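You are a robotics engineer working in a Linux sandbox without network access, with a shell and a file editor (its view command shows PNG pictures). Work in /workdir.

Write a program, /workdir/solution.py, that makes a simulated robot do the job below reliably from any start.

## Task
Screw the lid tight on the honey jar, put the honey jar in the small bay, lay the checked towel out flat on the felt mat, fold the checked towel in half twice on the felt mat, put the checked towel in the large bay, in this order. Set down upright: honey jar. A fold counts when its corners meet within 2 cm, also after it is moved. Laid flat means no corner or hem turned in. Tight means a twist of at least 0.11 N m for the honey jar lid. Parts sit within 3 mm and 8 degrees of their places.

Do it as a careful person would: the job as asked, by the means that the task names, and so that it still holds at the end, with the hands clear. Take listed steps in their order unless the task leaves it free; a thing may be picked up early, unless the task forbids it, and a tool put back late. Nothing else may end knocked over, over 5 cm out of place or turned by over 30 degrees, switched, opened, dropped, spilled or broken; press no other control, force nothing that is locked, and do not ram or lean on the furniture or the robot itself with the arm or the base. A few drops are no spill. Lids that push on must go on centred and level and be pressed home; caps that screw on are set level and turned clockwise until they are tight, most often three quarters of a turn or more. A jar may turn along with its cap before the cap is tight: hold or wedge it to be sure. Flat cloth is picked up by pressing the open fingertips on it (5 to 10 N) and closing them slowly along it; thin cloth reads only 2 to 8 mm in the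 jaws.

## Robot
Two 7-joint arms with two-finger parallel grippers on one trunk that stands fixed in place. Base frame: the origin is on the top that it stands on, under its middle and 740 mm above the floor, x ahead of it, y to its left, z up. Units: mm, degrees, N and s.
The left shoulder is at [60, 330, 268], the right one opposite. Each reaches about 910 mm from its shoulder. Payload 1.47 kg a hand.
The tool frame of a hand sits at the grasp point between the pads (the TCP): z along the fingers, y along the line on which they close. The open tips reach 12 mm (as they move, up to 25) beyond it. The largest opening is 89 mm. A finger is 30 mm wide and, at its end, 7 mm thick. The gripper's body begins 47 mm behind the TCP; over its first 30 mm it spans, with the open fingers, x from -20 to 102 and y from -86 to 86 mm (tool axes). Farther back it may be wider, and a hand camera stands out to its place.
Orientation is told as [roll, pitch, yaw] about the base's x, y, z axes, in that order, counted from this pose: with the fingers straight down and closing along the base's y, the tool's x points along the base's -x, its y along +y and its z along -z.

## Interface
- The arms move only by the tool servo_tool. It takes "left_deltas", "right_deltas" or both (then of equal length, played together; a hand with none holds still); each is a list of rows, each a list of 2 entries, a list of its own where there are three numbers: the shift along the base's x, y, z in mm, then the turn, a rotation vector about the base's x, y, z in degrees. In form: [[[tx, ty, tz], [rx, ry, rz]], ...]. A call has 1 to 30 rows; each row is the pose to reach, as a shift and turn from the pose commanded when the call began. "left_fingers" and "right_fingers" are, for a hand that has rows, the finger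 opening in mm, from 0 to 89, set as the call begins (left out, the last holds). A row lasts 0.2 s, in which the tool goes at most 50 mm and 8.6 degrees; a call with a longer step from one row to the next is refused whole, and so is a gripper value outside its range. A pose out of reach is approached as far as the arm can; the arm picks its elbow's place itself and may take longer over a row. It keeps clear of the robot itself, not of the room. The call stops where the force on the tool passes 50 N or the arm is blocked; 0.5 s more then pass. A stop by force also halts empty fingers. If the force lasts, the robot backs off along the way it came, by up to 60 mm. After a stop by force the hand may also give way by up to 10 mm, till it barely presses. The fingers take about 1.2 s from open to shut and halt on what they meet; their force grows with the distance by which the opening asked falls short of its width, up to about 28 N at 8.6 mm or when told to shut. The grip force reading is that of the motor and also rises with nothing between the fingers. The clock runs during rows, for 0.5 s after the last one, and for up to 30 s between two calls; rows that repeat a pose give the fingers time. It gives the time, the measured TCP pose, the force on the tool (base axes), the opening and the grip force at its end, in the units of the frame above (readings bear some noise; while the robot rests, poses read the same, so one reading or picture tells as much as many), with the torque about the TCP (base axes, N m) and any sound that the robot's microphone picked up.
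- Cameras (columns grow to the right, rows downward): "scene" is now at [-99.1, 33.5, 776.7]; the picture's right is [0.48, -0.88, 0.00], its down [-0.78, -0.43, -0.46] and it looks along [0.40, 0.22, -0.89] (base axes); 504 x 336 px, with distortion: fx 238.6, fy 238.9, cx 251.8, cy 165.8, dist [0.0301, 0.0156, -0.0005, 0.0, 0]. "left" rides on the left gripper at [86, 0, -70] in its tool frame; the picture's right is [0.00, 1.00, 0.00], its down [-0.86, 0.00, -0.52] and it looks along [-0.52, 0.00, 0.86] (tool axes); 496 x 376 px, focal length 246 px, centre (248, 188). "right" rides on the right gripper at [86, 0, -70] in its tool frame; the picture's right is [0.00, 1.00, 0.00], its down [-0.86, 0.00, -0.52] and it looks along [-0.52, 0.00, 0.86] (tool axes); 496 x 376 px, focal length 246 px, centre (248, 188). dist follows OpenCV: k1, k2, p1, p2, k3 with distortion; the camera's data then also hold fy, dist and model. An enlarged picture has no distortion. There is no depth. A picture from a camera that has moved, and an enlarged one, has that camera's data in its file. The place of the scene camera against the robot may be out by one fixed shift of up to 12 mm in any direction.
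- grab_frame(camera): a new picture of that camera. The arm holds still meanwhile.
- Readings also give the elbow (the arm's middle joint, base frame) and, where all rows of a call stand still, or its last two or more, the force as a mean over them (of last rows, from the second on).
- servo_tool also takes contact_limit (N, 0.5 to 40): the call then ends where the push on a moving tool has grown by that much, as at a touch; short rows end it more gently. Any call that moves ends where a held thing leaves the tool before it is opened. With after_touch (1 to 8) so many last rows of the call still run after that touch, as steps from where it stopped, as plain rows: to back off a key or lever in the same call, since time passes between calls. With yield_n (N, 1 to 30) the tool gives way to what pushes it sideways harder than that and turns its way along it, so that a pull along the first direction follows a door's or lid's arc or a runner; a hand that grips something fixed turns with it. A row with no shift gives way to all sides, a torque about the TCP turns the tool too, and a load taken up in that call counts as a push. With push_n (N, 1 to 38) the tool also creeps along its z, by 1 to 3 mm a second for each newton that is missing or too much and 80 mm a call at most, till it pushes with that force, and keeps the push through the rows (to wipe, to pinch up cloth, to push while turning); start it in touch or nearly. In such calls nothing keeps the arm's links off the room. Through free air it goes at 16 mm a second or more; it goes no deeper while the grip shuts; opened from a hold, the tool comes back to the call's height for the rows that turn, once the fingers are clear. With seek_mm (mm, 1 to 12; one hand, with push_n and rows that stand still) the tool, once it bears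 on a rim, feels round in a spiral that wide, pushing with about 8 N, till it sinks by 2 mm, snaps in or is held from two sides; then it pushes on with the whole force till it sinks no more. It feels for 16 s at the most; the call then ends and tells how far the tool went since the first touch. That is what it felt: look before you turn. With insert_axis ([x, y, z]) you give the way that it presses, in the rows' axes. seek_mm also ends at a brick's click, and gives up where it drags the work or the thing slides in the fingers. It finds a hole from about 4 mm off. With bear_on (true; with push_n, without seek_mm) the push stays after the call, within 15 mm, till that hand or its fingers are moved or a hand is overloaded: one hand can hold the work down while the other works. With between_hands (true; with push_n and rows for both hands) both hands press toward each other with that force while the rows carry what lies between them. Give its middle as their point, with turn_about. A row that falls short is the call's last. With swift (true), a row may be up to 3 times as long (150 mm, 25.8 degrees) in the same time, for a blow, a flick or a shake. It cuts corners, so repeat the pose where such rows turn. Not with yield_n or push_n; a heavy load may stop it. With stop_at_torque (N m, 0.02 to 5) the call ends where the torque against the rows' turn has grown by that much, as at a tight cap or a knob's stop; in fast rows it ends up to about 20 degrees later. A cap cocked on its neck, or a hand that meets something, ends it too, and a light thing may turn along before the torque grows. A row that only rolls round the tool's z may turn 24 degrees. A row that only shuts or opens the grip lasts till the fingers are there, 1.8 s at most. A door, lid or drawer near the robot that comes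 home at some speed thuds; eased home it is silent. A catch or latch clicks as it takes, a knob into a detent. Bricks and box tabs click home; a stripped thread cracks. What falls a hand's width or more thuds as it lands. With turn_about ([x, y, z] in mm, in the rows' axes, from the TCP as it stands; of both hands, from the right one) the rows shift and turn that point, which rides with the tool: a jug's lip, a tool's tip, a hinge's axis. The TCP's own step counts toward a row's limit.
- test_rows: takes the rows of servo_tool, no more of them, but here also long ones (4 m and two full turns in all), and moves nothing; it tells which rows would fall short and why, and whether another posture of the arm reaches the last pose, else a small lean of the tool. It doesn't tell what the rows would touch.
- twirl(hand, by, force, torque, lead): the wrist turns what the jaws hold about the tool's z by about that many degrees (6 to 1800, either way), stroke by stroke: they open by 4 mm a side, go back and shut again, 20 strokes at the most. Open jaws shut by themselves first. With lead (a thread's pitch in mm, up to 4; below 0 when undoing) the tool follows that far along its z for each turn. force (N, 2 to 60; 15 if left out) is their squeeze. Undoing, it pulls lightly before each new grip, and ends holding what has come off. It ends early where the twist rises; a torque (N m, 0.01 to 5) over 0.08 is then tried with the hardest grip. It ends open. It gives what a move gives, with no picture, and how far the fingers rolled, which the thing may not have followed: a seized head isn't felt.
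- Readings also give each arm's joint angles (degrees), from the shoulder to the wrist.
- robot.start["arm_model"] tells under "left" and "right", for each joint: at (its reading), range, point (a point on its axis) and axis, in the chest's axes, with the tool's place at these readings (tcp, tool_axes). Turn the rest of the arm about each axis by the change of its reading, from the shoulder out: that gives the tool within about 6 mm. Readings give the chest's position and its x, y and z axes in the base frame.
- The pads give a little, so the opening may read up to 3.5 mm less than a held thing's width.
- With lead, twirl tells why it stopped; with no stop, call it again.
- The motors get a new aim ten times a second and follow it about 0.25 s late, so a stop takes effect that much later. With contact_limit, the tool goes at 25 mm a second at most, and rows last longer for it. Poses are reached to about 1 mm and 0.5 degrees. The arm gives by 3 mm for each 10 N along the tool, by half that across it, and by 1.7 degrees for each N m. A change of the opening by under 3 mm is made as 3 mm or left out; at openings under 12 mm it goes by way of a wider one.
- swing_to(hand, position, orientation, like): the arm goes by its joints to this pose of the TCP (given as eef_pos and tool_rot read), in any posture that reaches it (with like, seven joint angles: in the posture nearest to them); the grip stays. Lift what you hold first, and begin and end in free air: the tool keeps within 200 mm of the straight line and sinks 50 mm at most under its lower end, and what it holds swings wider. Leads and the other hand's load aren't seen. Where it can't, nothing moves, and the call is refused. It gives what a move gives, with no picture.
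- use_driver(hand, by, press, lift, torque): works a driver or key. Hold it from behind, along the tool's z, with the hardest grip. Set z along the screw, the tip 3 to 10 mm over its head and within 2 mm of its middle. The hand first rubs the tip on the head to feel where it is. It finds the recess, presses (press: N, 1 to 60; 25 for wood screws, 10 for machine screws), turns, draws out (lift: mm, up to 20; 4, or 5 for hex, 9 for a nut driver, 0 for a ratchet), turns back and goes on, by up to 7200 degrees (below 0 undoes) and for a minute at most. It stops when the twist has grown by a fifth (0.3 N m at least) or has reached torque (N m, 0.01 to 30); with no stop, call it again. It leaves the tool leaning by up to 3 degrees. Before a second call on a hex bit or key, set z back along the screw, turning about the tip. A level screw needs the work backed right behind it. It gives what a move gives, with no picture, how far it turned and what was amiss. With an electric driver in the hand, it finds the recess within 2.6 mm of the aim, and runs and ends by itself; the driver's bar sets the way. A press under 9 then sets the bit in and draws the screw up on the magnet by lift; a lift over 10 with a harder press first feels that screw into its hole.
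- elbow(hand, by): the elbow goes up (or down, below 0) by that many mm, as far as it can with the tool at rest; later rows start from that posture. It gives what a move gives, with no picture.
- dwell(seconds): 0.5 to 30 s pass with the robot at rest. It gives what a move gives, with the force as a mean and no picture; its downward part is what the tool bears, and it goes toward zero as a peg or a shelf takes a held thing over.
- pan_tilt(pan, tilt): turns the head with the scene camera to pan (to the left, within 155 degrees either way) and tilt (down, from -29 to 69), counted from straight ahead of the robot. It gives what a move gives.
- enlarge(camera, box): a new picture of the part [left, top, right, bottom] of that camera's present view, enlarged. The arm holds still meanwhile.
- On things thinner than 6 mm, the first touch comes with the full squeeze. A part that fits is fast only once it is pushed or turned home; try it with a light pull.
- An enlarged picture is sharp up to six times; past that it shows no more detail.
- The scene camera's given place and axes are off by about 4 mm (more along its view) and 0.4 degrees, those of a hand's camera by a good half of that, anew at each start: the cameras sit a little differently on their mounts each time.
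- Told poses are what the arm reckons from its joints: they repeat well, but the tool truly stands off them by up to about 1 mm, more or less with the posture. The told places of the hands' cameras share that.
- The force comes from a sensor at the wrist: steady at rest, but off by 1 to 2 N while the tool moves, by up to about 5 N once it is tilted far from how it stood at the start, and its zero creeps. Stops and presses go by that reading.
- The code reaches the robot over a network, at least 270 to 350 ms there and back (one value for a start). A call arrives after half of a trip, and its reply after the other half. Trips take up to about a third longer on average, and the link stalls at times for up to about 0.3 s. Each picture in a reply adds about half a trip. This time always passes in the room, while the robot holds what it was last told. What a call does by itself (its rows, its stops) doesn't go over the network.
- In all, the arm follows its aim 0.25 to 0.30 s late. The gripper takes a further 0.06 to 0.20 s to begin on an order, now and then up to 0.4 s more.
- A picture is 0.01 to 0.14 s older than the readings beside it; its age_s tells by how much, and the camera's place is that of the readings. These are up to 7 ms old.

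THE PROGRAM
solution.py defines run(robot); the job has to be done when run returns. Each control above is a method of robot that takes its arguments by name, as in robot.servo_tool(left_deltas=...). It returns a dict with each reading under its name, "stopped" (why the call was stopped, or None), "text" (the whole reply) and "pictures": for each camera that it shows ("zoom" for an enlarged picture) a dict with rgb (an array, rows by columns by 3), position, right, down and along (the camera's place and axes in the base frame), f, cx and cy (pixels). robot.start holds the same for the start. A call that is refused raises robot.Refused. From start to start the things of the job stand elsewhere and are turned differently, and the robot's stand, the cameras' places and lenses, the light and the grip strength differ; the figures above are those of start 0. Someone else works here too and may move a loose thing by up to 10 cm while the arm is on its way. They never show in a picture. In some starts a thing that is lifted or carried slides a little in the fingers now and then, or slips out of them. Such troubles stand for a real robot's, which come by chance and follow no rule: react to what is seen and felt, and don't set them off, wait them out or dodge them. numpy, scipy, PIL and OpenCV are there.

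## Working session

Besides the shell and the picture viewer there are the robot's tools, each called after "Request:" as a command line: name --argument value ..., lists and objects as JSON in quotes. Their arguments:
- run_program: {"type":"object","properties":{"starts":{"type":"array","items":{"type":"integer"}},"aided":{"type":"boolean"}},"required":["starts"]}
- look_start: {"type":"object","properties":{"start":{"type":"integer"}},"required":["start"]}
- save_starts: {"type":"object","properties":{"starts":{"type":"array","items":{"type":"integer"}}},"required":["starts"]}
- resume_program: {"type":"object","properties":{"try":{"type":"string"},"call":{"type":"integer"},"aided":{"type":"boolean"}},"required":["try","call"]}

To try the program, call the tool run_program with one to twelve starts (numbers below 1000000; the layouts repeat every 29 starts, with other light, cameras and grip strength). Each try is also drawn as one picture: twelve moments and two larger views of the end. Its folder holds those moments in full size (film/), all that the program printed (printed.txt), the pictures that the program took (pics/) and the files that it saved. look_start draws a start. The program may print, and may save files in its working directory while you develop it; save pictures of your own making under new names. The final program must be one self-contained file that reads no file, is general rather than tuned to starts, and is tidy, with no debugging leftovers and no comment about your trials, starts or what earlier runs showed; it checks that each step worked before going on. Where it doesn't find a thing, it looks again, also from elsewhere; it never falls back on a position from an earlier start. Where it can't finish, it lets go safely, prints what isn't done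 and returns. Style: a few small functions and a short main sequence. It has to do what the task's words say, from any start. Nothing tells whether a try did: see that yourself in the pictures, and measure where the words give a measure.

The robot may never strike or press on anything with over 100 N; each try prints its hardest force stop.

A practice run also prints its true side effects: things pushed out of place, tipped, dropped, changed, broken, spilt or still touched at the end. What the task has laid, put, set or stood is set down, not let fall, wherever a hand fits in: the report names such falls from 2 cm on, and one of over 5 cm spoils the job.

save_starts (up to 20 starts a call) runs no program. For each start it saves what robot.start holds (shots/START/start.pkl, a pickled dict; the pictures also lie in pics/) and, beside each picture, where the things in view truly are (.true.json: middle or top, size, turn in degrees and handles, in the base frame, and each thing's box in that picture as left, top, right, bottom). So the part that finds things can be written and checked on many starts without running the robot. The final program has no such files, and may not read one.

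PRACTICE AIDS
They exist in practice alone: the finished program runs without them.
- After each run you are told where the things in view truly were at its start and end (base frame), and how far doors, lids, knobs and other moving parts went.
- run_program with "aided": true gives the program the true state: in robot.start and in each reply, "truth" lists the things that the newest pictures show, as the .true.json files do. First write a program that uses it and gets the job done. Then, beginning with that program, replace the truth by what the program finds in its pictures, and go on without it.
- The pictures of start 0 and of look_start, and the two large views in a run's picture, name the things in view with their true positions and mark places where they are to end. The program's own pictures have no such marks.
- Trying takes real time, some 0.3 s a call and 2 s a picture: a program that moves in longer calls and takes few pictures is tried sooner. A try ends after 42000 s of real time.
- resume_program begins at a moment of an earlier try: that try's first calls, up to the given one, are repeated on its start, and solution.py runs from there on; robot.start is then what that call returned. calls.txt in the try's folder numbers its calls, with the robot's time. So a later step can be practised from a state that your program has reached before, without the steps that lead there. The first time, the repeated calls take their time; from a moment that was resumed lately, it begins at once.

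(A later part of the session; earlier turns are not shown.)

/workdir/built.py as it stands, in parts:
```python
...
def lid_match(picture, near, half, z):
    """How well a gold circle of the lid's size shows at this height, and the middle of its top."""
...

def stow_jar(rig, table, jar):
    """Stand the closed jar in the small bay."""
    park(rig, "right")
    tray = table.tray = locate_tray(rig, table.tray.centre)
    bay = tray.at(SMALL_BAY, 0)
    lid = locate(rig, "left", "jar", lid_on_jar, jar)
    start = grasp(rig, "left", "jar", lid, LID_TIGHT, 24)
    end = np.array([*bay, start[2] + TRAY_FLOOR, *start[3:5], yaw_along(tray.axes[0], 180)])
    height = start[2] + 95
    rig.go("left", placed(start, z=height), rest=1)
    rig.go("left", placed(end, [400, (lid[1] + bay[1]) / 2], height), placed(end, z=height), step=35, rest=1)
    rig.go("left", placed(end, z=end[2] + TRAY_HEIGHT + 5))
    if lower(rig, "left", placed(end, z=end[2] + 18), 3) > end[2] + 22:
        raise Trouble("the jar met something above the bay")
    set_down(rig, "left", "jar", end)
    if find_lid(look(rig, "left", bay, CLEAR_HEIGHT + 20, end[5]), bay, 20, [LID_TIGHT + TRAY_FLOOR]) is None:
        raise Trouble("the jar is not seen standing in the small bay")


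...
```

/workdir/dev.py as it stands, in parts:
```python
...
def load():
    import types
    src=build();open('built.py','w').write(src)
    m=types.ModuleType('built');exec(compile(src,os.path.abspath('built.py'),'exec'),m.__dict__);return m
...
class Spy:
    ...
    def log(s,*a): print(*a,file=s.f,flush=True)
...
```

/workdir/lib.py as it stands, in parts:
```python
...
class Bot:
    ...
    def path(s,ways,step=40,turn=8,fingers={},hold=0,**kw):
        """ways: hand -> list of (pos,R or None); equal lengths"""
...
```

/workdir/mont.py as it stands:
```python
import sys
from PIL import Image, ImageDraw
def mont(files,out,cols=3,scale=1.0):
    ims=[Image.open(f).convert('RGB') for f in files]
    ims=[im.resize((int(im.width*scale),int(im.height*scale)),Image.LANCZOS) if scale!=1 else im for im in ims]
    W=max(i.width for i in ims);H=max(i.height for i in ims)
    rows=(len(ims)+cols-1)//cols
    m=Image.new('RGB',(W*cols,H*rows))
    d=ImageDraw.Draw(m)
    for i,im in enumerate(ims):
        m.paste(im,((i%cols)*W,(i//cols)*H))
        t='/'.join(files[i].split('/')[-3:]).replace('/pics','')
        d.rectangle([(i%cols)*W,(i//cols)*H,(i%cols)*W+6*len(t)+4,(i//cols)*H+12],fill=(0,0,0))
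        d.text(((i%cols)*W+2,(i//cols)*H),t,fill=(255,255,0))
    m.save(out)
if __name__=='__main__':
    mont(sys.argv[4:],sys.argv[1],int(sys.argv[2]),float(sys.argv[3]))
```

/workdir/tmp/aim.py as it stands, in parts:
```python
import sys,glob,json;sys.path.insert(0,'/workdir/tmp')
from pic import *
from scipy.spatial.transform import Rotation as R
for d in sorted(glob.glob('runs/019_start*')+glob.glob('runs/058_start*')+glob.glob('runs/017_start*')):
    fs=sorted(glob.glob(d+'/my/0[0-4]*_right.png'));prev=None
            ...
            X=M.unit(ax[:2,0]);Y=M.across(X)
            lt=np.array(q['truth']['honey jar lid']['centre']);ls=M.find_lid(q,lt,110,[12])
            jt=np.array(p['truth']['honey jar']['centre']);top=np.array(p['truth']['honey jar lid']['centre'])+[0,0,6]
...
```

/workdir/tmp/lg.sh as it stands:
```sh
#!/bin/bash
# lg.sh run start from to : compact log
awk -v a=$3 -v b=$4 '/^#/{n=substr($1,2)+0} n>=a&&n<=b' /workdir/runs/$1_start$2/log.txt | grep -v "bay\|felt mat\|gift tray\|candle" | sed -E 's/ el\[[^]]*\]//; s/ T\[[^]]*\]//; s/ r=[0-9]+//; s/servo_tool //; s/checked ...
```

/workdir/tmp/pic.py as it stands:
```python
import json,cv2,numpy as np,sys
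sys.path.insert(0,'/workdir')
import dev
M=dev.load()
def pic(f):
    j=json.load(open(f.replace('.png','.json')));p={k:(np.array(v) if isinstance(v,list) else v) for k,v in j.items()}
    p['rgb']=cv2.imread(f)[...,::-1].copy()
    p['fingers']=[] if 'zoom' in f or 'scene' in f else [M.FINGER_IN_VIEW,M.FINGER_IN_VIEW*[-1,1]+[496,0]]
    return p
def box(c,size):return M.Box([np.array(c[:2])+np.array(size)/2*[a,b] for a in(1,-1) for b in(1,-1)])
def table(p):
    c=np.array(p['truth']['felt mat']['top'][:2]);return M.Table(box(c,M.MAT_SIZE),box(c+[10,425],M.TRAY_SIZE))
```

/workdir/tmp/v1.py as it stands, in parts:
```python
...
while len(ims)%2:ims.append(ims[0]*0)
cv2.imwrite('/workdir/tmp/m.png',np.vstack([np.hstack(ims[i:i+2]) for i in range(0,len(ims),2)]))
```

```bash
cd /workdir && cat > tmp/bay.py <<'E'
import sys,glob,json;sys.path.insert(0,'/workdir/tmp')
from pic import *
ims=[]
for d in sorted(glob.glob('runs/019_start*')+glob.glob('runs/058_start*')):
    for f in sorted(glob.glob(d+'/my/0*_left.png')+glob.glob(d+'/my/10*_left.png')):
        j=json.load(open(f.replace('.png','.json')))
        if j['who']==['look','stow_jar']:
            p=pic(f);T=table(p);bay=T.tray.at(152,0);t=np.array(p['truth']['honey jar lid']['centre'])
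            s,top=M.lid_match(p,bay,20,70)
            print(f,round(s,2),(top-t)[:2],(t[:2]-bay))
            if s<0.72:ims.append(p['rgb'][...,::-1])
cv2.imwrite('tmp/m.png',np.hstack(ims[:3]))
E
python3 tmp/bay.py
```

```text
runs/019_start10/my/081_left.png 0.68 [-3.  -0.5] [-0.  0.]
runs/019_start12/my/074_left.png 0.67 [-1.5  1. ] [-0.  0.]
runs/019_start13/my/074_left.png 0.8 [ 1.5 -0.5] [ 2. -2.]
runs/019_start16/my/082_left.png 0.87 [ 1.  -1.5] [ 1. -4.]
runs/019_start2/my/081_left.png 0.83 [ 3.5 -4. ] [ 3. -3.]
runs/019_start3/my/072_left.png 0.88 [-2.   0.5] [ 2. -2.]
runs/019_start5/my/090_left.png 0.71 [-2.  0.] [0. 0.]
runs/019_start6/my/085_left.png 0.78 [1.5 0.5] [2. 1.]
runs/019_start7/my/071_left.png 0.81 [-2. -1.] [-0. -3.]
runs/019_start8/my/086_left.png 0.66 [-0.5 -2. ] [-1. -5.]
runs/058_start0/my/076_left.png 0.64 [4.  4.5] [-2.  5.]
runs/058_start1/my/072_left.png 0.81 [0.5 3. ] [-2.  1.]
runs/058_start11/my/072_left.png 0.79 [ 3.  -1.5] [0. 0.]
runs/058_start14/my/086_left.png 0.83 [-5.5 -2. ] [ 3. -2.]
runs/058_start15/my/079_left.png 0.71 [-3.   0.5] [2. 1.]
runs/058_start17/my/072_left.png 0.85 [-3.5 -1. ] [-1. -2.]
runs/058_start19/my/076_left.png 0.74 [-1.  -4.5] [ 0. -5.]
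runs/058_start20/my/109_left.png 0.65 [-3.  0.] [ 2. -1.]
runs/058_start21/my/083_left.png 0.59 [ 1.5 -1.5] [ 1. -5.]
runs/058_start4/my/081_left.png 0.84 [-1. -1.] [0. 0.]
```

View /workdir/tmp/m.png

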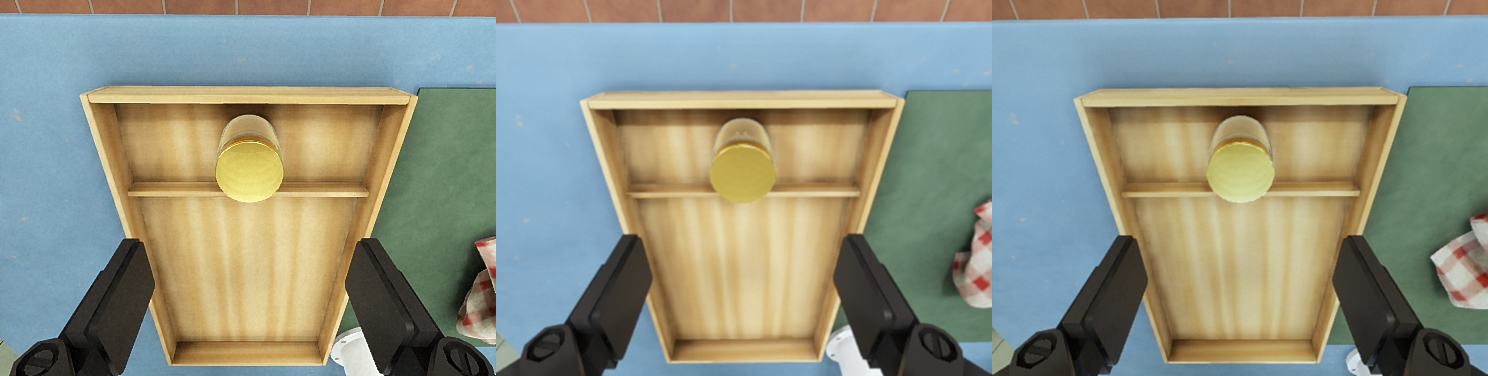

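```bash
cd /workdir && tmp/lg.sh 058 0 128 143 | cut -c1-330; tmp/lg.sh 058 11 143 212 | cut -c1-330
```

```text
#128 t=280.1 grab_frame look<see_tip camera=right >>> near {'left': array([275.1,387.4]),'right': array([325.3,-74.7])} [np.float64(2.7715454222553606),np.float64(3.0878555469527353)] 
#129 t=283.4 press<draw_in left=30  l [303.1 237.4 107.8] [ 0 -28 180] F[1.6 0.1 0.5] w=30.4/0.1 j7=8 
#130 t=285.7 press<draw_in   l [301.8 235.3 33.7] [ 0 -28 180] F[ 1.6 -0.5 0.7] w=30.4/0.2 j7=10 
#131 t=287.2 press<draw_in push_n=6 left=30  l [302.1 235.2 32.8] [ 0 -28 -180] F[ 1.1 -0.4 6.8] w=30.4/0.0 j7=10 
#132 t=289.5 press<draw_in right=30  r [348.9 -38.8 103.4] [ 0 0 180] F[-0.4 0.1 -0.4] w=30.4/0.1 j7=45 
#133 t=291.0 press<draw_in   r [349.4 -38.9 29.8] [ 0 0 180] F[-0.2 -0.4 -0.1] w=30.4/0.1 j7=44  * [[537,391,-78],[537,-25,-108],[327,-70,4],[279,383,4]] open=0.73 top=20 
#134 t=292.5 press<draw_in push_n=6 right=30  r [349.5 -38.2 29.4] [ 0 0 180] F[-3.1 -3.4 9.3] w=30.4/1.2 j7=45 
#135 t=296.6 draw_in<spread push_n=7  l [170.1 256.5 39.7] [ 0 -28 180] F[ 1.7 -0.1 0.4] w=30.4/0.1 j7=5  r [165.7 -13. 29.4] [ 0 0 180] F[ 4.6 -1.4 9.4] w=30.4/0.8 j7=72  * [[549,297,-47],[431,-130,3],[143,-42,4],[274,391,4]] open=0.95 top=19 
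#136 t=297.9 rise<draw_in   l [169.4 256.8 85. ] [ 0 -28 180] F[ 1. -0.1 0.5] w=30.4/0.0 j7=6  r [161.6 -16. 70.4] [ 0 0 -180] F[-0.3 0. -0.6] w=30.4/0.0 j7=69  * [[551,295,-45],[430,-130,3],[130,-33,4],[274,391,4]] open=0.96 top=18 
#137 t=299.2 withdraw<travel   r [162. -16.5 139.1] [ 0 0 180] F[-0.4 -0.1 -0.6] w=30.1/0.0 j7=67 
#138 t=302.4 swing_to travel<park   r [ 340. -580. 249.7] [ 0 0 138] F[-0.3 -0.4 -0.3] w=30.4/0.0 j7=0 
#139 t=304.3 travel<park right=89  r [ 339.9 -580.1 249.6] [ 0 0 138] F[-0.3 -0.4 -0.4] w=88.4/0.1 j7=0 
#140 t=305.8 withdraw<travel   l [199.4 256.8 140.8] [ 0 -28 180] F[ 1.4 -0.3 0.5] w=30.4/0.1 j7=6 
#141 t=308.8 swing_to travel<look   l [408.3 176.6 409.5] [ 0 0 180] F[ 0.6 0.8 -0.2] w=30.4/0.1 j7=23 
#142 t=310.6 travel<look left=89  l [408.3 176.7 409.5] [ 0 0 180] F[ 0.6 0.9 -0.2] w=88.7/0.0 j7=23 
#143 t=310.6 grab_frame look<search camera=left >>> flat 0.964 [-57.4 4.2 5.3 1. ] [ 0.7 3.1 14.5 3.8] 

#143 t=309.8 grab_frame look<see_tip camera=right >>> near {'left': array([293.4,342.2]),'right': array([ 326.4,-114.7])} [np.float64(2.2815566245593506),np.float64(4.488562332680936)] 
#144 t=312.0 press<draw_in left=30  l [316.8 305.9 107.9] [ 0 -20 -180] F[0.3 0. 0.1] w=30.0/0.1 j7=2 
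#145 t=313.4 press<draw_in   l [318.8 306.4 32.7] [ 0 -20 180] F[ 0.5 -0.3 1. ] w=30.0/0.7 j7=2  * [[294,341,4],[330,-113,4],[588,-77,-70],[590,362,-35]] open=0.87 top=9 
#146 t=314.9 press<draw_in push_n=6 left=30  l [318.5 306.3 32.5] [ 0 -20 180] F[2.2 0. 4.8] w=30.0/0.2 j7=2 
#147 t=316.8 press<draw_in right=30  r [349.8 -79.4 104. ] [ 0 0 180] F[-0.5 -0.2 -0.1] w=30.0/0.1 j7=40 
#148 t=318.4 press<draw_in   r [351.3 -78. 29.5] [ 0 0 -180] F[0. 1. 2.8] w=30.0/0.1 j7=42  * [[294,341,4],[329,-114,4],[588,-77,-70],[590,362,-35]] open=0.87 top=7 
#149 t=319.9 press<draw_in push_n=6 right=30  r [351.4 -78. 29.4] [ 0 0 -180] F[-2.1 -1.1 8. ] w=30.4/0.2 j7=42 
#150 t=323.2 draw_in<spread push_n=7  l [213.2 314. 32.6] [ 0 -20 -180] F[2.3 0.4 3.6] w=30.0/0.1 j7=1  r [214.7 -70.7 29.5] [ 0 0 -180] F[ 3.7 -0.3 6.5] w=30.4/0.6 j7=56  * [[194,349,4],[193,-107,4],[514,-104,4],[522,347,6]] open=1.0 top=13 
#151 t=324.7 rise<draw_in   l [211.7 314.3 76.7] [ 0 -20 -180] F[ 0.3 -0.1 0. ] w=30.0/0.1 j7=1  r [212.3 -72.5 71.2] [ 0 0 -180] F[-0.1 -0.2 0.5] w=30.0/0.1 j7=53  * [[195,349,4],[190,-105,4],[513,-105,4],[522,347,6]] open=1.0 top=9 
#152 t=325.9 withdraw<travel   r [212.6 -73.3 139.2] [ 0 0 -180] F[-0.1 -0.1 0. ] w=30.0/0.0 j7=52 
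#153 t=328.9 swing_to travel<park   r [ 339.9 -580.5 250.1] [ 0 0 138] F[ 0. -0.3 0. ] w=30.0/0.1 j7=0 
#154 t=330.8 travel<park right=89  r [ 340.3 -579.7 250. ] [ 0 0 138] F[ 0. -0.2 0.2] w=88.8/0.1 j7=0 
#155 t=332.1 withdraw<travel   l [235. 314.4 139.9] [ 0 -20 -180] F[ 0. 0.8 -0.5] w=30.0/0.1 j7=1 
#156 t=334.8 swing_to travel<look   l [459.4 119.2 409.8] [ 0 0 180] F[0.1 0.1 0.2] w=30.0/0.0 j7=27 
#157 t=336.6 travel<look left=89  l [459.3 119.3 409.6] [ 0 0 180] F[ 0. 0.1 -0.1] w=88.4/0.1 j7=27 
#158 t=336.6 grab_frame look<search camera=left >>> flat 1.042 [4.9 7.8 8.2 7. ] [1.6 4.2 3.6 1.5] 
#159 t=339.8 swing_to travel<look   l [361.2 350.1 159.6] [ 0 0 -90] F[0.1 0.1 0.1] w=88.4/0.1 j7=85 
#160 t=339.8 grab_frame look<see_side camera=left >>> side [array([195.4,356. ]),array([526.4,347.3])] 
#161 t=342.4 press<pinch left=44  l [360.9 340.1 104. ] [ 0 0 -92] F[0.1 0.1 0.2] w=44.1/0.1 j7=86 
#162 t=343.9 press<pinch   l [360.4 340.5 28.9] [ 0 0 -92] F[0.2 0.1 0.4] w=44.1/0.1 j7=86 
#163 t=345.4 press<pinch push_n=7 left=44  l [360.8 340.5 28.3] [ 0 0 -92] F[-2. -0.1 8.3] w=44.3/1.2 j7=86 
#164 t=351.5 nip<pinch push_n=7 left=0  l [360.8 340.5 29.4] [ 0 0 -92] F[0. 0.2 2. ] w=2.7/3.3 j7=86  * [[216,356,4],[188,-100,4],[513,-103,4],[505,351,6]] open=0.97 top=20 
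#165 t=352.6 rise<nip   l [359.9 340.2 40.9] [ 0 0 -92] F[0. 0.1 0. ] w=2.7/3.4 j7=86  * [[216,356,4],[188,-100,4],[513,-103,4],[505,351,6]] open=0.97 top=31 
#166 t=356.4 swing_to travel<look   r [ 352.4 -108.5 160. ] [ 0 0 90] F[ 0. -0.3 0.5] w=88.8/0.1 j7=126  * [[216,356,4],[188,-100,4],[513,-103,4],[505,351,6]] open=0.97 top=32 
#167 t=356.4 grab_frame look<see_side camera=right >>> side [array([ 514.7,-103. ]),array([ 187.7,-100. ])] 
#168 t=358.9 press<pinch right=44  r [350.7 -96.4 104.3] [ 0 0 90] F[-0.1 -0.2 0.4] w=43.7/0.0 j7=128 
#169 t=360.4 press<pinch   r [351.4 -95.8 29.4] [ 0 0 89] F[-0.4 -0.2 0.4] w=43.7/0.1 j7=130  * [[216,356,4],[189,-100,4],[514,-103,4],[505,351,6]] open=0.97 top=32 
#170 t=361.9 press<pinch push_n=7 right=44  r [351.8 -95.4 28. ] [ 0 0 89] F[-2.9 -3.3 10.4] w=44.3/2.0 j7=130 
#171 t=368.0 nip<pinch push_n=7 right=0  r [352.3 -94.1 29.2] [ 0 0 90] F[-1.4 -0.6 7. ] w=2.7/5.7 j7=130  * [[216,353,4],[209,-103,4],[496,-106,4],[505,350,6]] open=0.92 top=32 
#172 t=369.1 rise<nip   r [350.9 -95.7 40. ] [ 0 0 89] F[-0.5 -0.2 0.1] w=2.7/6.0 j7=130  * [[216,353,4],[209,-103,6],[496,-106,4],[506,350,6]] open=0.92 top=32 
#173 t=371.4 carry<carry_edge   l [356.4 334.1 205. ] [ -2 0 -90] F[ 0.2 0.1 -0.2] w=2.7/3.0 j7=87  r [356.1 -89.3 205.1] [ 0 0 90] F[-0.2 -0.1 -0.1] w=2.7/6.4 j7=127  * [[355,348,37],[338,-99,36],[358,-102,35],[355,345,33]] open=0.12 top=196 
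#174 t=372.7 hang_between<fold_lengthwise contact_limit=2.5  l [356.8 344.6 204.6] [ -2 0 -90] F[ 0.1 -1.2 -0.2] w=2.7/3.0 j7=85  r [356.1 -99.7 204.1] [ 0 0 90] F[-0.3 1.3 0. ] w=2.7/5.5 j7=126  * [[357,348,34],[343,-102,34],[361,-102,33],[360,348,32]] open=0.06 top=195 >>> span 443.8318649610101 
#175 t=375.5 carry<carry_edge   l [598.7 343.4 74.4] [ 0 0 -90] F[ 0. -0.1 -0.2] w=2.7/3.0 j7=89  r [599. -98.8 74.4] [ 0 0 90] F[-0.2 0.3 0.3] w=2.7/6.2 j7=111  * [[613,348,-96],[595,-103,-97],[613,-103,-96],[615,348,-98]] open=0.08 top=65 
#176 t=378.9 carry<carry_edge   l [354.8 342.5 32.5] [ 0 0 -90] F[0.5 0.2 0.3] w=2.7/3.0 j7=86  r [354.3 -98.8 32.9] [ 0 0 90] F[0.1 0.2 0.8] w=2.7/6.1 j7=127  * [[501,349,7],[500,-107,6],[501,-103,7],[503,349,9]] open=0.5 top=23 
#177 t=381.0 release<fold_lengthwise left=30 right=30  l [354.9 342.5 32.5] [ 0 0 -90] F[ 0.2 0.1 -0.1] w=30.0/0.0 j7=86  r [354.4 -98.5 33.1] [ 0 0 90] F[0.2 0.1 0.5] w=30.0/0.1 j7=127  * [[501,349,7],[500,-107,6],[500,-103,7],[503,349,9]] open=0.52 top=14 
#178 t=382.4 rise<release   l [354.6 342.5 78. ] [ 0 0 -90] F[0.2 0. 0.1] w=30.0/0.0 j7=85  r [353.7 -98.1 78.2] [ 0 0 90] F[-0.3 0.1 0.3] w=30.0/0.1 j7=127  * [[501,349,7],[500,-107,6],[500,-103,7],[503,349,9]] open=0.52 top=11 
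#179 t=383.7 withdraw<travel   r [353.9 -99.3 139.9] [ 0 0 90] F[-0.1 -0.1 0.3] w=30.0/0.1 j7=127 
#180 t=387.3 swing_to travel<park   r [ 339.7 -580.8 249.9] [ 0 0 138] F[-0.2 -0.3 0.1] w=30.0/0.1 j7=0 
#181 t=389.2 travel<park right=89  r [ 340.5 -580.2 250.2] [ 0 0 138] F[0. 0. 0.5] w=88.4/0.0 j7=0 
#182 t=390.4 withdraw<travel   l [353.8 343.1 140.3] [ 0 0 -90] F[-0.1 0. -0.3] w=30.0/0.0 j7=85 
#183 t=392.9 swing_to travel<look   l [458.5 119. 409.9] [ 0 0 180] F[0. 0.3 0. ] w=30.0/0.0 j7=27 
#184 t=394.9 travel<look left=89  l [458.7 119.5 409.8] [ 0 0 180] F[0.1 0.3 0.1] w=88.4/0.0 j7=27 
#185 t=394.9 grab_frame look<search camera=left >>> first [423.8 121.1] [174.6 468.1] 0.9554113772381696 
#186 t=397.7 travel<look left=89  l [492. 121.1 229.8] [ 0 0 -180] F[ 0.2 -0.3 0.3] w=88.4/0.1 j7=26 
#187 t=397.7 grab_frame look<see_side camera=left >>> side [array([506.8,350. ]),array([ 502.6,-105.5])] 
#188 t=400.0 press<pinch_hems left=44  l [507.7 121.7 107.4] [ 0 7 179] F[ 0.2 0. -0.2] w=43.7/0.0 j7=29 
#189 t=401.5 press<pinch_hems   l [508.2 122.7 32.1] [ 0 7 180] F[-0.1 0.3 0.3] w=43.7/0.1 j7=31 
#190 t=403.1 press<pinch_hems push_n=4 left=44  l [508.2 122.3 31.1] [ 0 7 180] F[-1.7 1.2 5.4] w=44.1/0.6 j7=31  * [[501,349,7],[500,-107,6],[500,-103,7],[503,349,9]] open=0.52 top=13 
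#191 t=404.9 pinch_hems<hold_middle push_n=4  l [491. 122.1 30.3] [ 0 8 180] F[2. 0.4 4.9] w=44.1/0.5 j7=32  * [[501,348,6],[500,-106,6],[501,-101,7],[503,347,9]] open=0.5 top=16 
#192 t=407.1 pinch_hems<hold_middle push_n=7  l [498.4 122.3 30.4] [ 0 -18 179] F[-0.7 -0.1 8.9] w=44.1/1.2 j7=18  * [[501,348,7],[500,-106,6],[501,-101,7],[503,347,9]] open=0.5 top=20 
#193 t=407.1 grab_frame pinch_hems<hold_middle camera=left 
#194 t=410.1 nip<pinch_hems push_n=7 left=0  l [498.6 122.7 30.9] [ 0 -18 179] F[-0.1 0.9 7.9] w=0.0/20.4 j7=18  * [[501,348,7],[500,-106,6],[501,-101,7],[503,347,9]] open=0.5 top=17 
#195 t=411.2 rise<nip   l [496.8 122.9 41.8] [ 0 -18 179] F[0.1 0.1 0.1] w=0.0/20.4 j7=18  ! stopped in row 1 (left hand): the held thing left the tool  * [[501,348,7],[500,-106,6],[501,-101,7],[503,347,9]] open=0.51 top=10 
#196 t=412.3 rise<nip   l [499. 123.2 45. ] [ 0 -18 179] F[ 0.2 -0.1 0. ] w=0.0/20.5 j7=18 
#197 t=414.6 release<nip left=44  l [499. 123.2 44.9] [ 0 -18 179] F[ 0.3 -0.3 0.1] w=43.7/0.0 j7=18 
#198 t=415.9 rise<release   l [498.4 122.8 90.3] [ 0 -18 179] F[ 0.2 0. -0.1] w=43.7/0.0 j7=19 
#199 t=417.2 withdraw<travel   l [515.3 122.5 140.1] [ 0 -18 179] F[ 0.1 0. -0.4] w=43.7/0.0 j7=19 
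#200 t=418.9 travel<look left=89  l [490.7 121.6 229.8] [ 0 0 -180] F[-0.1 -0.1 -0.2] w=88.4/0.1 j7=26 
#201 t=418.9 grab_frame look<see_side camera=left >>> side [array([507.6,347.3]),array([ 503.2,-107. ])] 
#202 t=421.5 press<pinch_hems left=44  l [505.2 119.2 106.7] [ 0 7 179] F[-0.1 0.4 0.1] w=44.3/0.1 j7=30 
#203 t=423.1 press<pinch_hems   l [504.7 120.3 32.5] [ 0 7 180] F[ 0.4 -0.1 0.2] w=44.3/0.0 j7=33 
#204 t=424.6 press<pinch_hems push_n=4 left=44  l [505.5 120. 30.8] [ 0 7 180] F[-1.7 0.7 5.6] w=44.3/0.9 j7=33 
#205 t=426.3 pinch_hems<hold_middle push_n=4  l [487.7 120.6 30.3] [ 0 7 180] F[ 2.4 -0.3 4.4] w=44.3/0.2 j7=34  * [[501,347,6],[501,-105,6],[501,-100,7],[504,346,9]] open=0.49 top=19 
#206 t=428.6 pinch_hems<hold_middle push_n=7  l [496.1 120.2 30.2] [ 0 -18 179] F[0.2 1.5 7.7] w=44.7/1.5 j7=20  * [[501,347,6],[501,-105,6],[501,-100,7],[504,346,9]] open=0.49 top=21 
#207 t=428.6 grab_frame pinch_hems<hold_middle camera=left 
#208 t=435.2 nip<pinch_hems push_n=7 left=0  l [495.6 120.2 31. ] [ 0 -18 180] F[0.1 1.2 7.7] w=0.8/1.3 j7=20  * [[501,347,7],[501,-105,6],[501,-100,7],[504,346,9]] open=0.5 top=19 
#209 t=436.4 rise<nip   l [494.6 120.7 41.8] [ 0 -18 179] F[ 0.2 -0.1 -0.2] w=0.4/0.2 j7=20  ! stopped in row 1 (left hand): the held thing left the tool  * [[501,347,7],[500,-105,6],[501,-101,7],[504,346,9]] open=0.5 top=12 
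#210 t=437.4 rise<nip   l [495.6 119.6 45.2] [ 0 -18 179] F[0.2 0. 0. ] w=0.4/0.0 j7=21 
#211 t=439.5 release<nip left=44  l [495.7 119.9 45.2] [ 0 -18 179] F[ 0.2 0. -0.1] w=44.3/0.1 j7=21 
#212 t=440.8 rise<release   l [494.7 119.8 89.9] [ 0 -18 180] F[ 0. 0.2 -0.3] w=44.3/0.1 j7=21 >>> fold_and_stow: the strip's hems could not be pinched 
```

```bash
cd /workdir && for d in runs/019_start* runs/058_start*; do echo -n "$d "; grep -A1 -E "^#[0-9]+ .*(seat_lid<|lower<seat_lid)" $d/log.txt | grep -E "^ +r " | head -3 | sed -E 's/.*r \[([^]]*)\] .*/\1/' | awk '{if(NR==1)s=$3-18; else printf "%.1f ", $3-s}'; echo; done
```

```text
runs/019_start10 7.6 -2.9 
runs/019_start12 5.8 -0.9 
runs/019_start13 3.5 -2.6 
runs/019_start16 -0.7 
runs/019_start2 6.6 -2.5 
runs/019_start22 -0.2 
runs/019_start23 6.6 -3.1 
runs/019_start3 5.2 -1.3 
runs/019_start5 4.3 -5.7 
runs/019_start6 4.1 -1.0 
runs/019_start7 -0.3 
runs/019_start8 6.9 -1.5 
runs/058_start0 5.2 -4.0 
runs/058_start1 6.1 -2.9 
runs/058_start11 4.4 -1.0 
runs/058_start14 5.4 -3.7 
runs/058_start15 6.1 -4.0 
runs/058_start17 7.7 -0.8 
runs/058_start19 5.5 -2.0 
runs/058_start20 6.2 -3.5 
runs/058_start21 6.3 -3.7 
runs/058_start26 5.6 3.1 
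runs/058_start4 3.6 -5.0 
runs/058_start9 6.5 -2.6 
```

```bash
cd /workdir && for f in $(grep -l '"who": \["pinch_hems"' runs/0[3-5]*/my/*.json); do echo -n "$f "; python3 -c "
import json,sys;j=json.load(open('$f'));print(j['state']['left_eef_pos'],j['state']['left_gripper_width'])"; done | awk '$4+0>60 || $4+0>60' | head -20; grep -h "beneath" runs/*/log.txt | head -20
```

```text
runs/042_start3/my/012_left.json [502.9, 119.7, 77.6] 4.3
runs/042_start3/my/028_left.json [504.2, 118.3, 79.2] 4.3
runs/058_start14/my/223_left.json [484.9, 123.5, 80.9] 3.1
runs/058_start20/my/229_left.json [479.6, 55.0, 78.2] 2.0
>>> beneath 0.8214285714285714 -0.048606407 [33.2 33.7 25. ] 4.3
>>> beneath 0.7193877551020408 -0.055894993 [26.  26.7 20.6] 4.3
>>> beneath 0.21541969764960203 3.1
>>> beneath 0.41906113735465117 2.0
```

```bash
cd /workdir && python3 mont.py tmp/m.png 3 1 runs/042_start3/my/028_left.png runs/058_start14/my/223_left.png runs/058_start20/my/229_left.png $(ls runs/058_start11/my/193_left.png runs/058_start4/my/20[01]_left.png runs/058_start9/my/27[01]_left.png 2>/dev/null)
```

```text
(no output)
```

View /workdir/tmp/m.png

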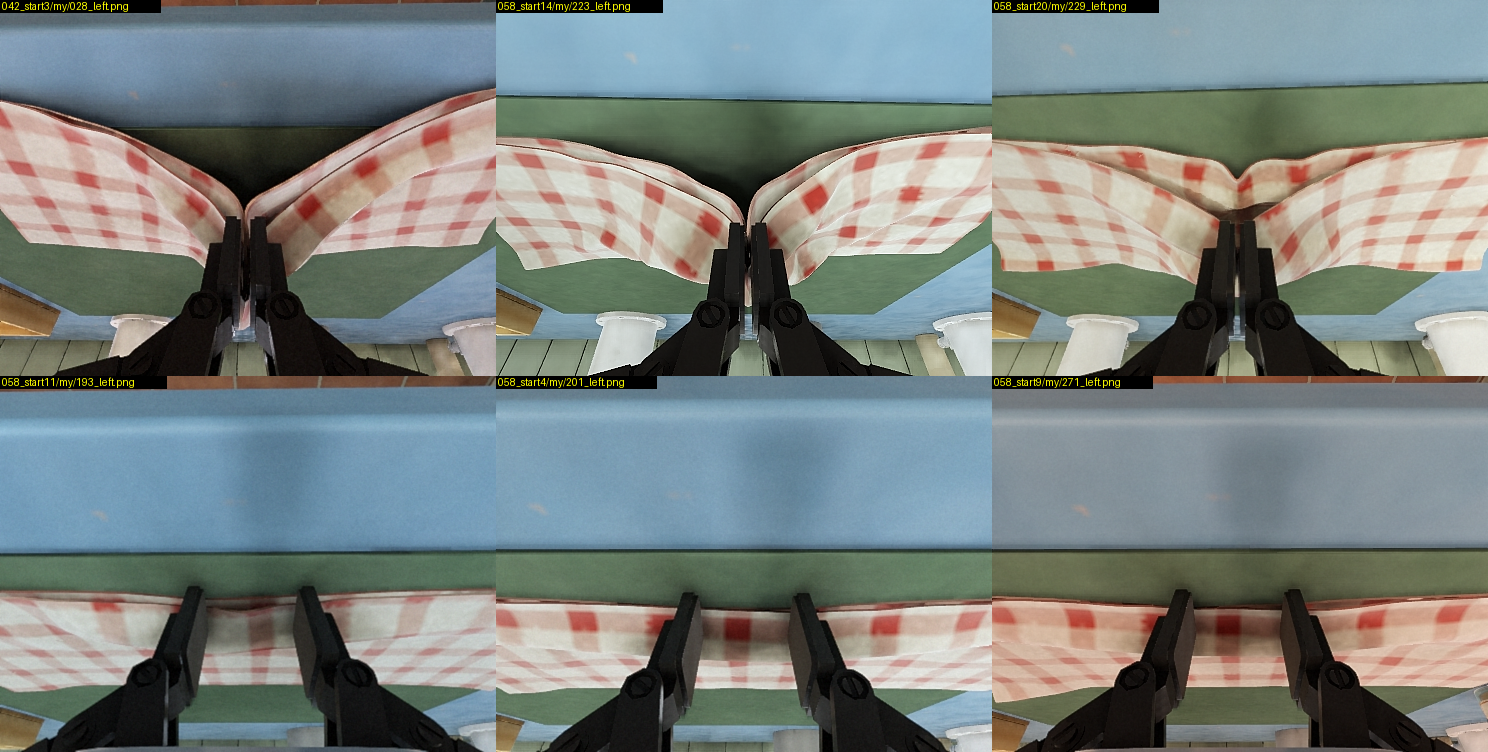

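```bash
cd /workdir && for d in runs/058_start* runs/019_start3 runs/04[0-3]_start3; do echo -n "${d:5} "; awk '/^#/{h=$0; if(h~/see_side/)ctx="S"; if(h~/see_tip/)ctx="t"; if(h~/pinch_hems/)ctx="H"; if(h~/travel<hold_middle/)ctx="C"} /^ +[lr] \[/{ if(h~/rise<nip/){match($0,/w=[0-9.]+/); printf "%s%s%s ", ctx,$1,substr($0,RSTART+2,RLENGTH-2)} }' $d/log.txt; echo; done
```

```text
058_start0 tl2.0 tr2.9 tl2.9 tl0.0 tl0.0 tl0.0 tl2.9 tr2.9 tl2.9 tr2.3 tl2.9 tr3.2 tl0.0 tl0.0 tl0.0 tl0.0 tl0.0 tl2.3 tr2.9 tl2.9 tr4.0 tr0.0 tr2.3 
058_start1 tl2.8 tr2.8 tr2.8 tl3.8 tr2.8 tl2.8 Sl2.8 Sr3.1 tl2.4 tr2.1 tl2.8 tl1.0 tl2.8 tr2.8 tl2.8 tr3.1 
058_start11 tl3.1 tr2.7 tl2.7 tr2.7 Sl2.7 Sr2.7 Hl0.0 Hl0.0 Hl0.4 Hl0.4 tl2.3 tr2.3 tl2.3 tl2.7 tl10.5 tr2.3 tr2.7 
058_start14 tl4.4 tr3.1 tl2.7 tl2.7 Sl2.3 Sr2.7 Hl0.8 Hl0.8 Hl3.1 Cr0.4 tl6.7 tl8.8 
058_start15 tl1.9 tr2.9 tl2.9 tr3.5 tl3.2 tr3.2 tl2.9 Sl3.2 Sr1.9 tl6.1 tr2.9 tl2.9 tl3.2 
058_start17 tl1.6 tr2.8 tr2.4 tl2.4 tr3.2 tl3.6 tr2.0 tr2.8 tl9.6 tr2.8 tr2.8 tl3.2 tr2.8 tl0.0 tl0.0 tl0.0 tl0.0 tl2.8 tr2.8 tl3.2 tr2.8 
058_start19 tl2.4 tr2.7 tl2.4 tr2.7 tl3.2 tr3.2 Sl2.7 Sr2.7 Hl0.0 Hl0.0 tl5.9 tr2.7 tl3.2 tl2.7 Sl2.7 Sr2.7 Hl0.0 
058_start20 tl2.0 tr2.6 tl2.3 Sl2.6 Sr2.3 Hl0.0 Hl0.0 Hl2.0 tl2.3 tr2.6 tl2.6 tr2.3 tl3.3 tr2.6 tl2.3 Sl2.6 Sr2.3 
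058_start21 tl3.3 tr3.3 tl3.0 tl3.7 tr3.0 tl3.0 tr0.0 tr0.0 tr0.0 tr2.2 tl3.0 tr3.3 tr3.0 tl4.8 tr3.0 tl3.0 tl2.2 tr3.0 
058_start26 tl0.0 tl0.0 tl30.0 tl4.2 tr3.0 tl2.7 tl2.7 tl2.3 tr2.3 tl0.0 tl2.7 tr3.0 tl3.0 tr3.0 tl2.7 tr2.7 
058_start4 tl4.4 tr2.4 tl2.7 tl2.7 Sl2.7 Sr2.7 Hl0.0 Hl0.0 Hl0.0 tl2.4 tr2.4 tl2.7 tl2.4 tl4.1 tr2.4 tl2.7 Sl2.0 
058_start9 tl3.1 tr2.9 tl2.9 tl2.3 Sl2.9 Sr2.9 Hl0.0 Hl0.0 Hl0.0 tl6.5 tr2.9 tl2.9 tr0.0 tr0.0 tr2.9 
019_start3 
040_start3 
041_start3 
042_start3 Hl4.3 Hl4.3 
043_start3 Cr3.7 Sr4.0 
```

```bash
cd /workdir && cat > tmp/z.py <<'E'
import sys,glob,json;sys.path.insert(0,'/workdir/tmp')
from pic import *
ims=[]
for f in sorted(glob.glob('runs/058*/my/*_left.json')+glob.glob('runs/04[23]*/my/*_left.json')):
    j=json.load(open(f))
    if j['who'][0]=='pinch_hems' and j['state']['left_gripper_width']>30:
        im=cv2.imread(f.replace('.json','.png'))[185:285,148:348];im=cv2.resize(im,None,fx=2,fy=2,interpolation=cv2.INTER_CUBIC)
        cv2.putText(im,f[5:-10]+' %.0f'%j['state']['left_eef_pos'][0],(3,14),0,0.5,(0,255,255));ims.append(im)
while len(ims)%4:ims.append(ims[0]*0)
cv2.imwrite('/workdir/tmp/m.png',np.vstack([np.hstack(ims[i:i+4]) for i in range(0,len(ims),4)]))
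E
python3 tmp/z.py
```

```text
(no output)
```

View /workdir/tmp/m.png

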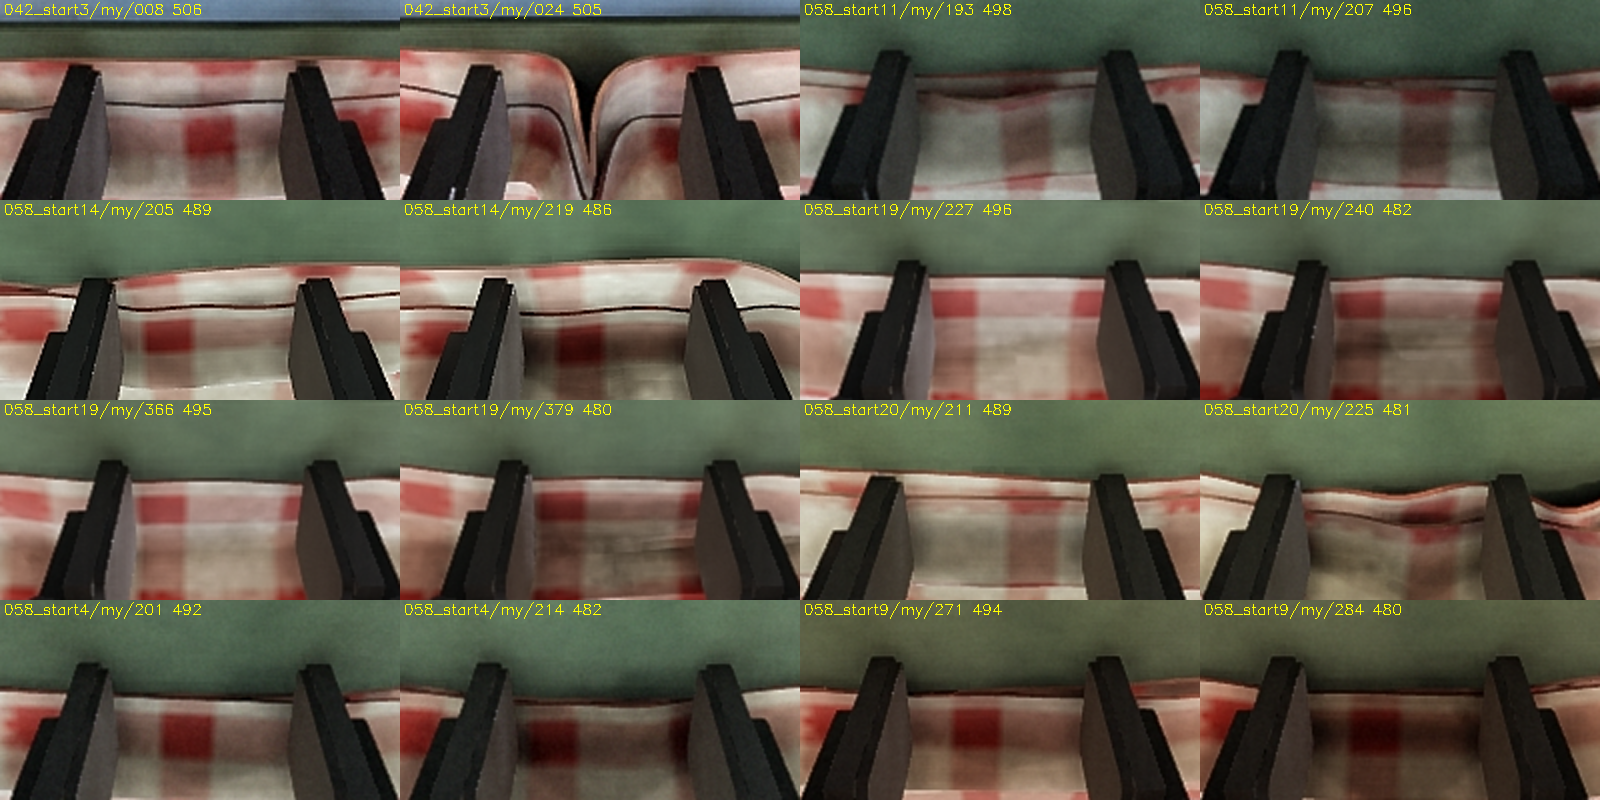

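```bash
cd /workdir && cat > tmp/z.py <<'E'
import sys,glob,json;sys.path.insert(0,'/workdir/tmp')
from pic import *
ims=[]
for s in (0,1,4,9,17,19):
  for f in (f'runs/058_start{s}/my/003_left.png',f'runs/058_start{s}/my/008_right.png'):
    im=cv2.imread(f)
    im=np.hstack([im[215:305,85:175],im[215:305,496-175:496-85]]);im=cv2.resize(im,None,fx=2.2,fy=2.2,interpolation=cv2.INTER_CUBIC)
    ims.append(im)
cv2.imwrite('/workdir/tmp/m.png',np.vstack([np.hstack(ims[i:i+4]) for i in range(0,len(ims),4)]))
E
python3 tmp/z.py
```

```text
(no output)
```

View /workdir/tmp/m.png

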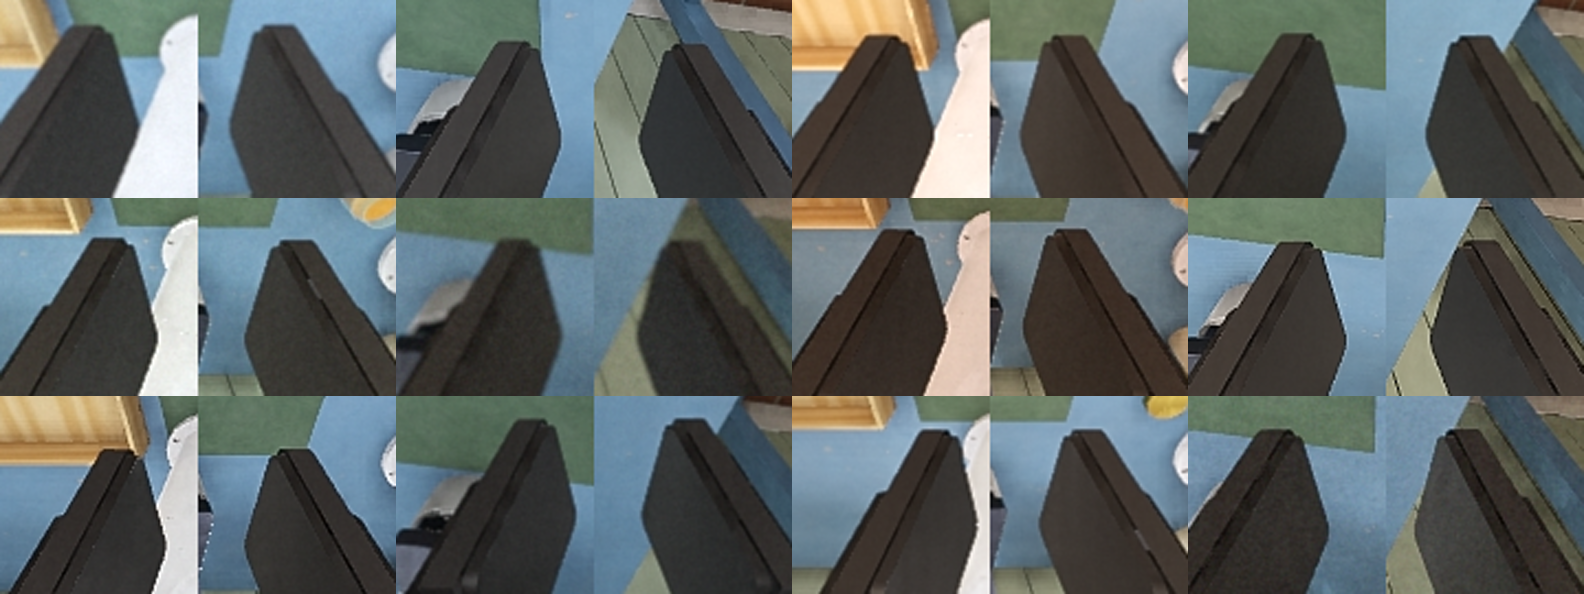

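```bash
cd /workdir && cat > tmp/cal.py <<'E'
import sys,glob,json;sys.path.insert(0,'/workdir/tmp')
from pic import *
from scipy.spatial.transform import Rotation as R
POLY=np.array([[107,271],[130.9,233.6],[144.5,233.6],[150.5,237],[160,276]])
def fingers(p):
    out=[]
    g=np.log(np.float32(p['rgb']).max(-1)+10)
    for im in (g,g[:,::-1]):
        K=4;x0,y0,x1,y1=105,222,168,268
        t=np.zeros(((y1-y0)*K,(x1-x0)*K),np.float32);cv2.fillPoly(t,[np.int32(np.round((POLY-[x0,y0])*K))],1)
        w=cv2.resize(np.minimum(im[y0-16:y1+16,x0-16:x1+16],np.log(110)),None,fx=K,fy=K)
        s=cv2.matchTemplate(w,t,cv2.TM_CCOEFF_NORMED);v,_,loc,_=cv2.minMaxLoc(s)
        out+= [loc[0]/K-16,loc[1]/K-16,-v]
    return np.array(out)
if __name__=='__main__':
  rows=[]
  for d in sorted(glob.glob('runs/019_start*')+glob.glob('runs/058_start*')+glob.glob('runs/017_start*')):
    for hand in('left','right'):
        A=[]
        for f in sorted(glob.glob(d+f'/my/0*_{hand}.png'))[:6]:
            p=pic(f);st=p['state']
            if st[hand+'_gripper_width']>88:A.append(fingers(p))
        ax=R.from_euler('xyz',st[hand+'_tool_rot'],degrees=True).as_matrix()@M.FINGERS_DOWN
        A=np.array(A);print(d[5:].ljust(12),hand[0],round(p['f'],1),p['cx'],p['cy'],(p['position']-st[hand+'_eef_pos'])@ax,(p['along']@ax*100),np.median(A,0),np.abs(A-np.median(A,0)).max(0))
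        rows.append(np.median(A,0))
  print(np.mean(rows,0),np.std(rows,0))
E
python3 tmp/cal.py | cut -c1-200 | sed -n '1,24p;$p'
```

```text
Traceback (most recent call last):
  File "/workdir/tmp/cal.py", line 22, in <module>
    if st[hand+'_gripper_width']>88:A.append(fingers(p))
                                             ~~~~~~~^^^
  File "/workdir/tmp/cal.py", line 12, in fingers
    s=cv2.matchTemplate(w,t,cv2.TM_CCOEFF_NORMED);v,_,loc,_=cv2.minMaxLoc(s)
cv2.error: OpenCV(4.12.0) /io/opencv/modules/imgproc/src/templmatch.cpp:1168: error: (-215:Assertion failed) (depth == CV_8U || depth == CV_32F) && type == _templ.type() && _img.dims() <= 2 in function 'matchTemplate'
```

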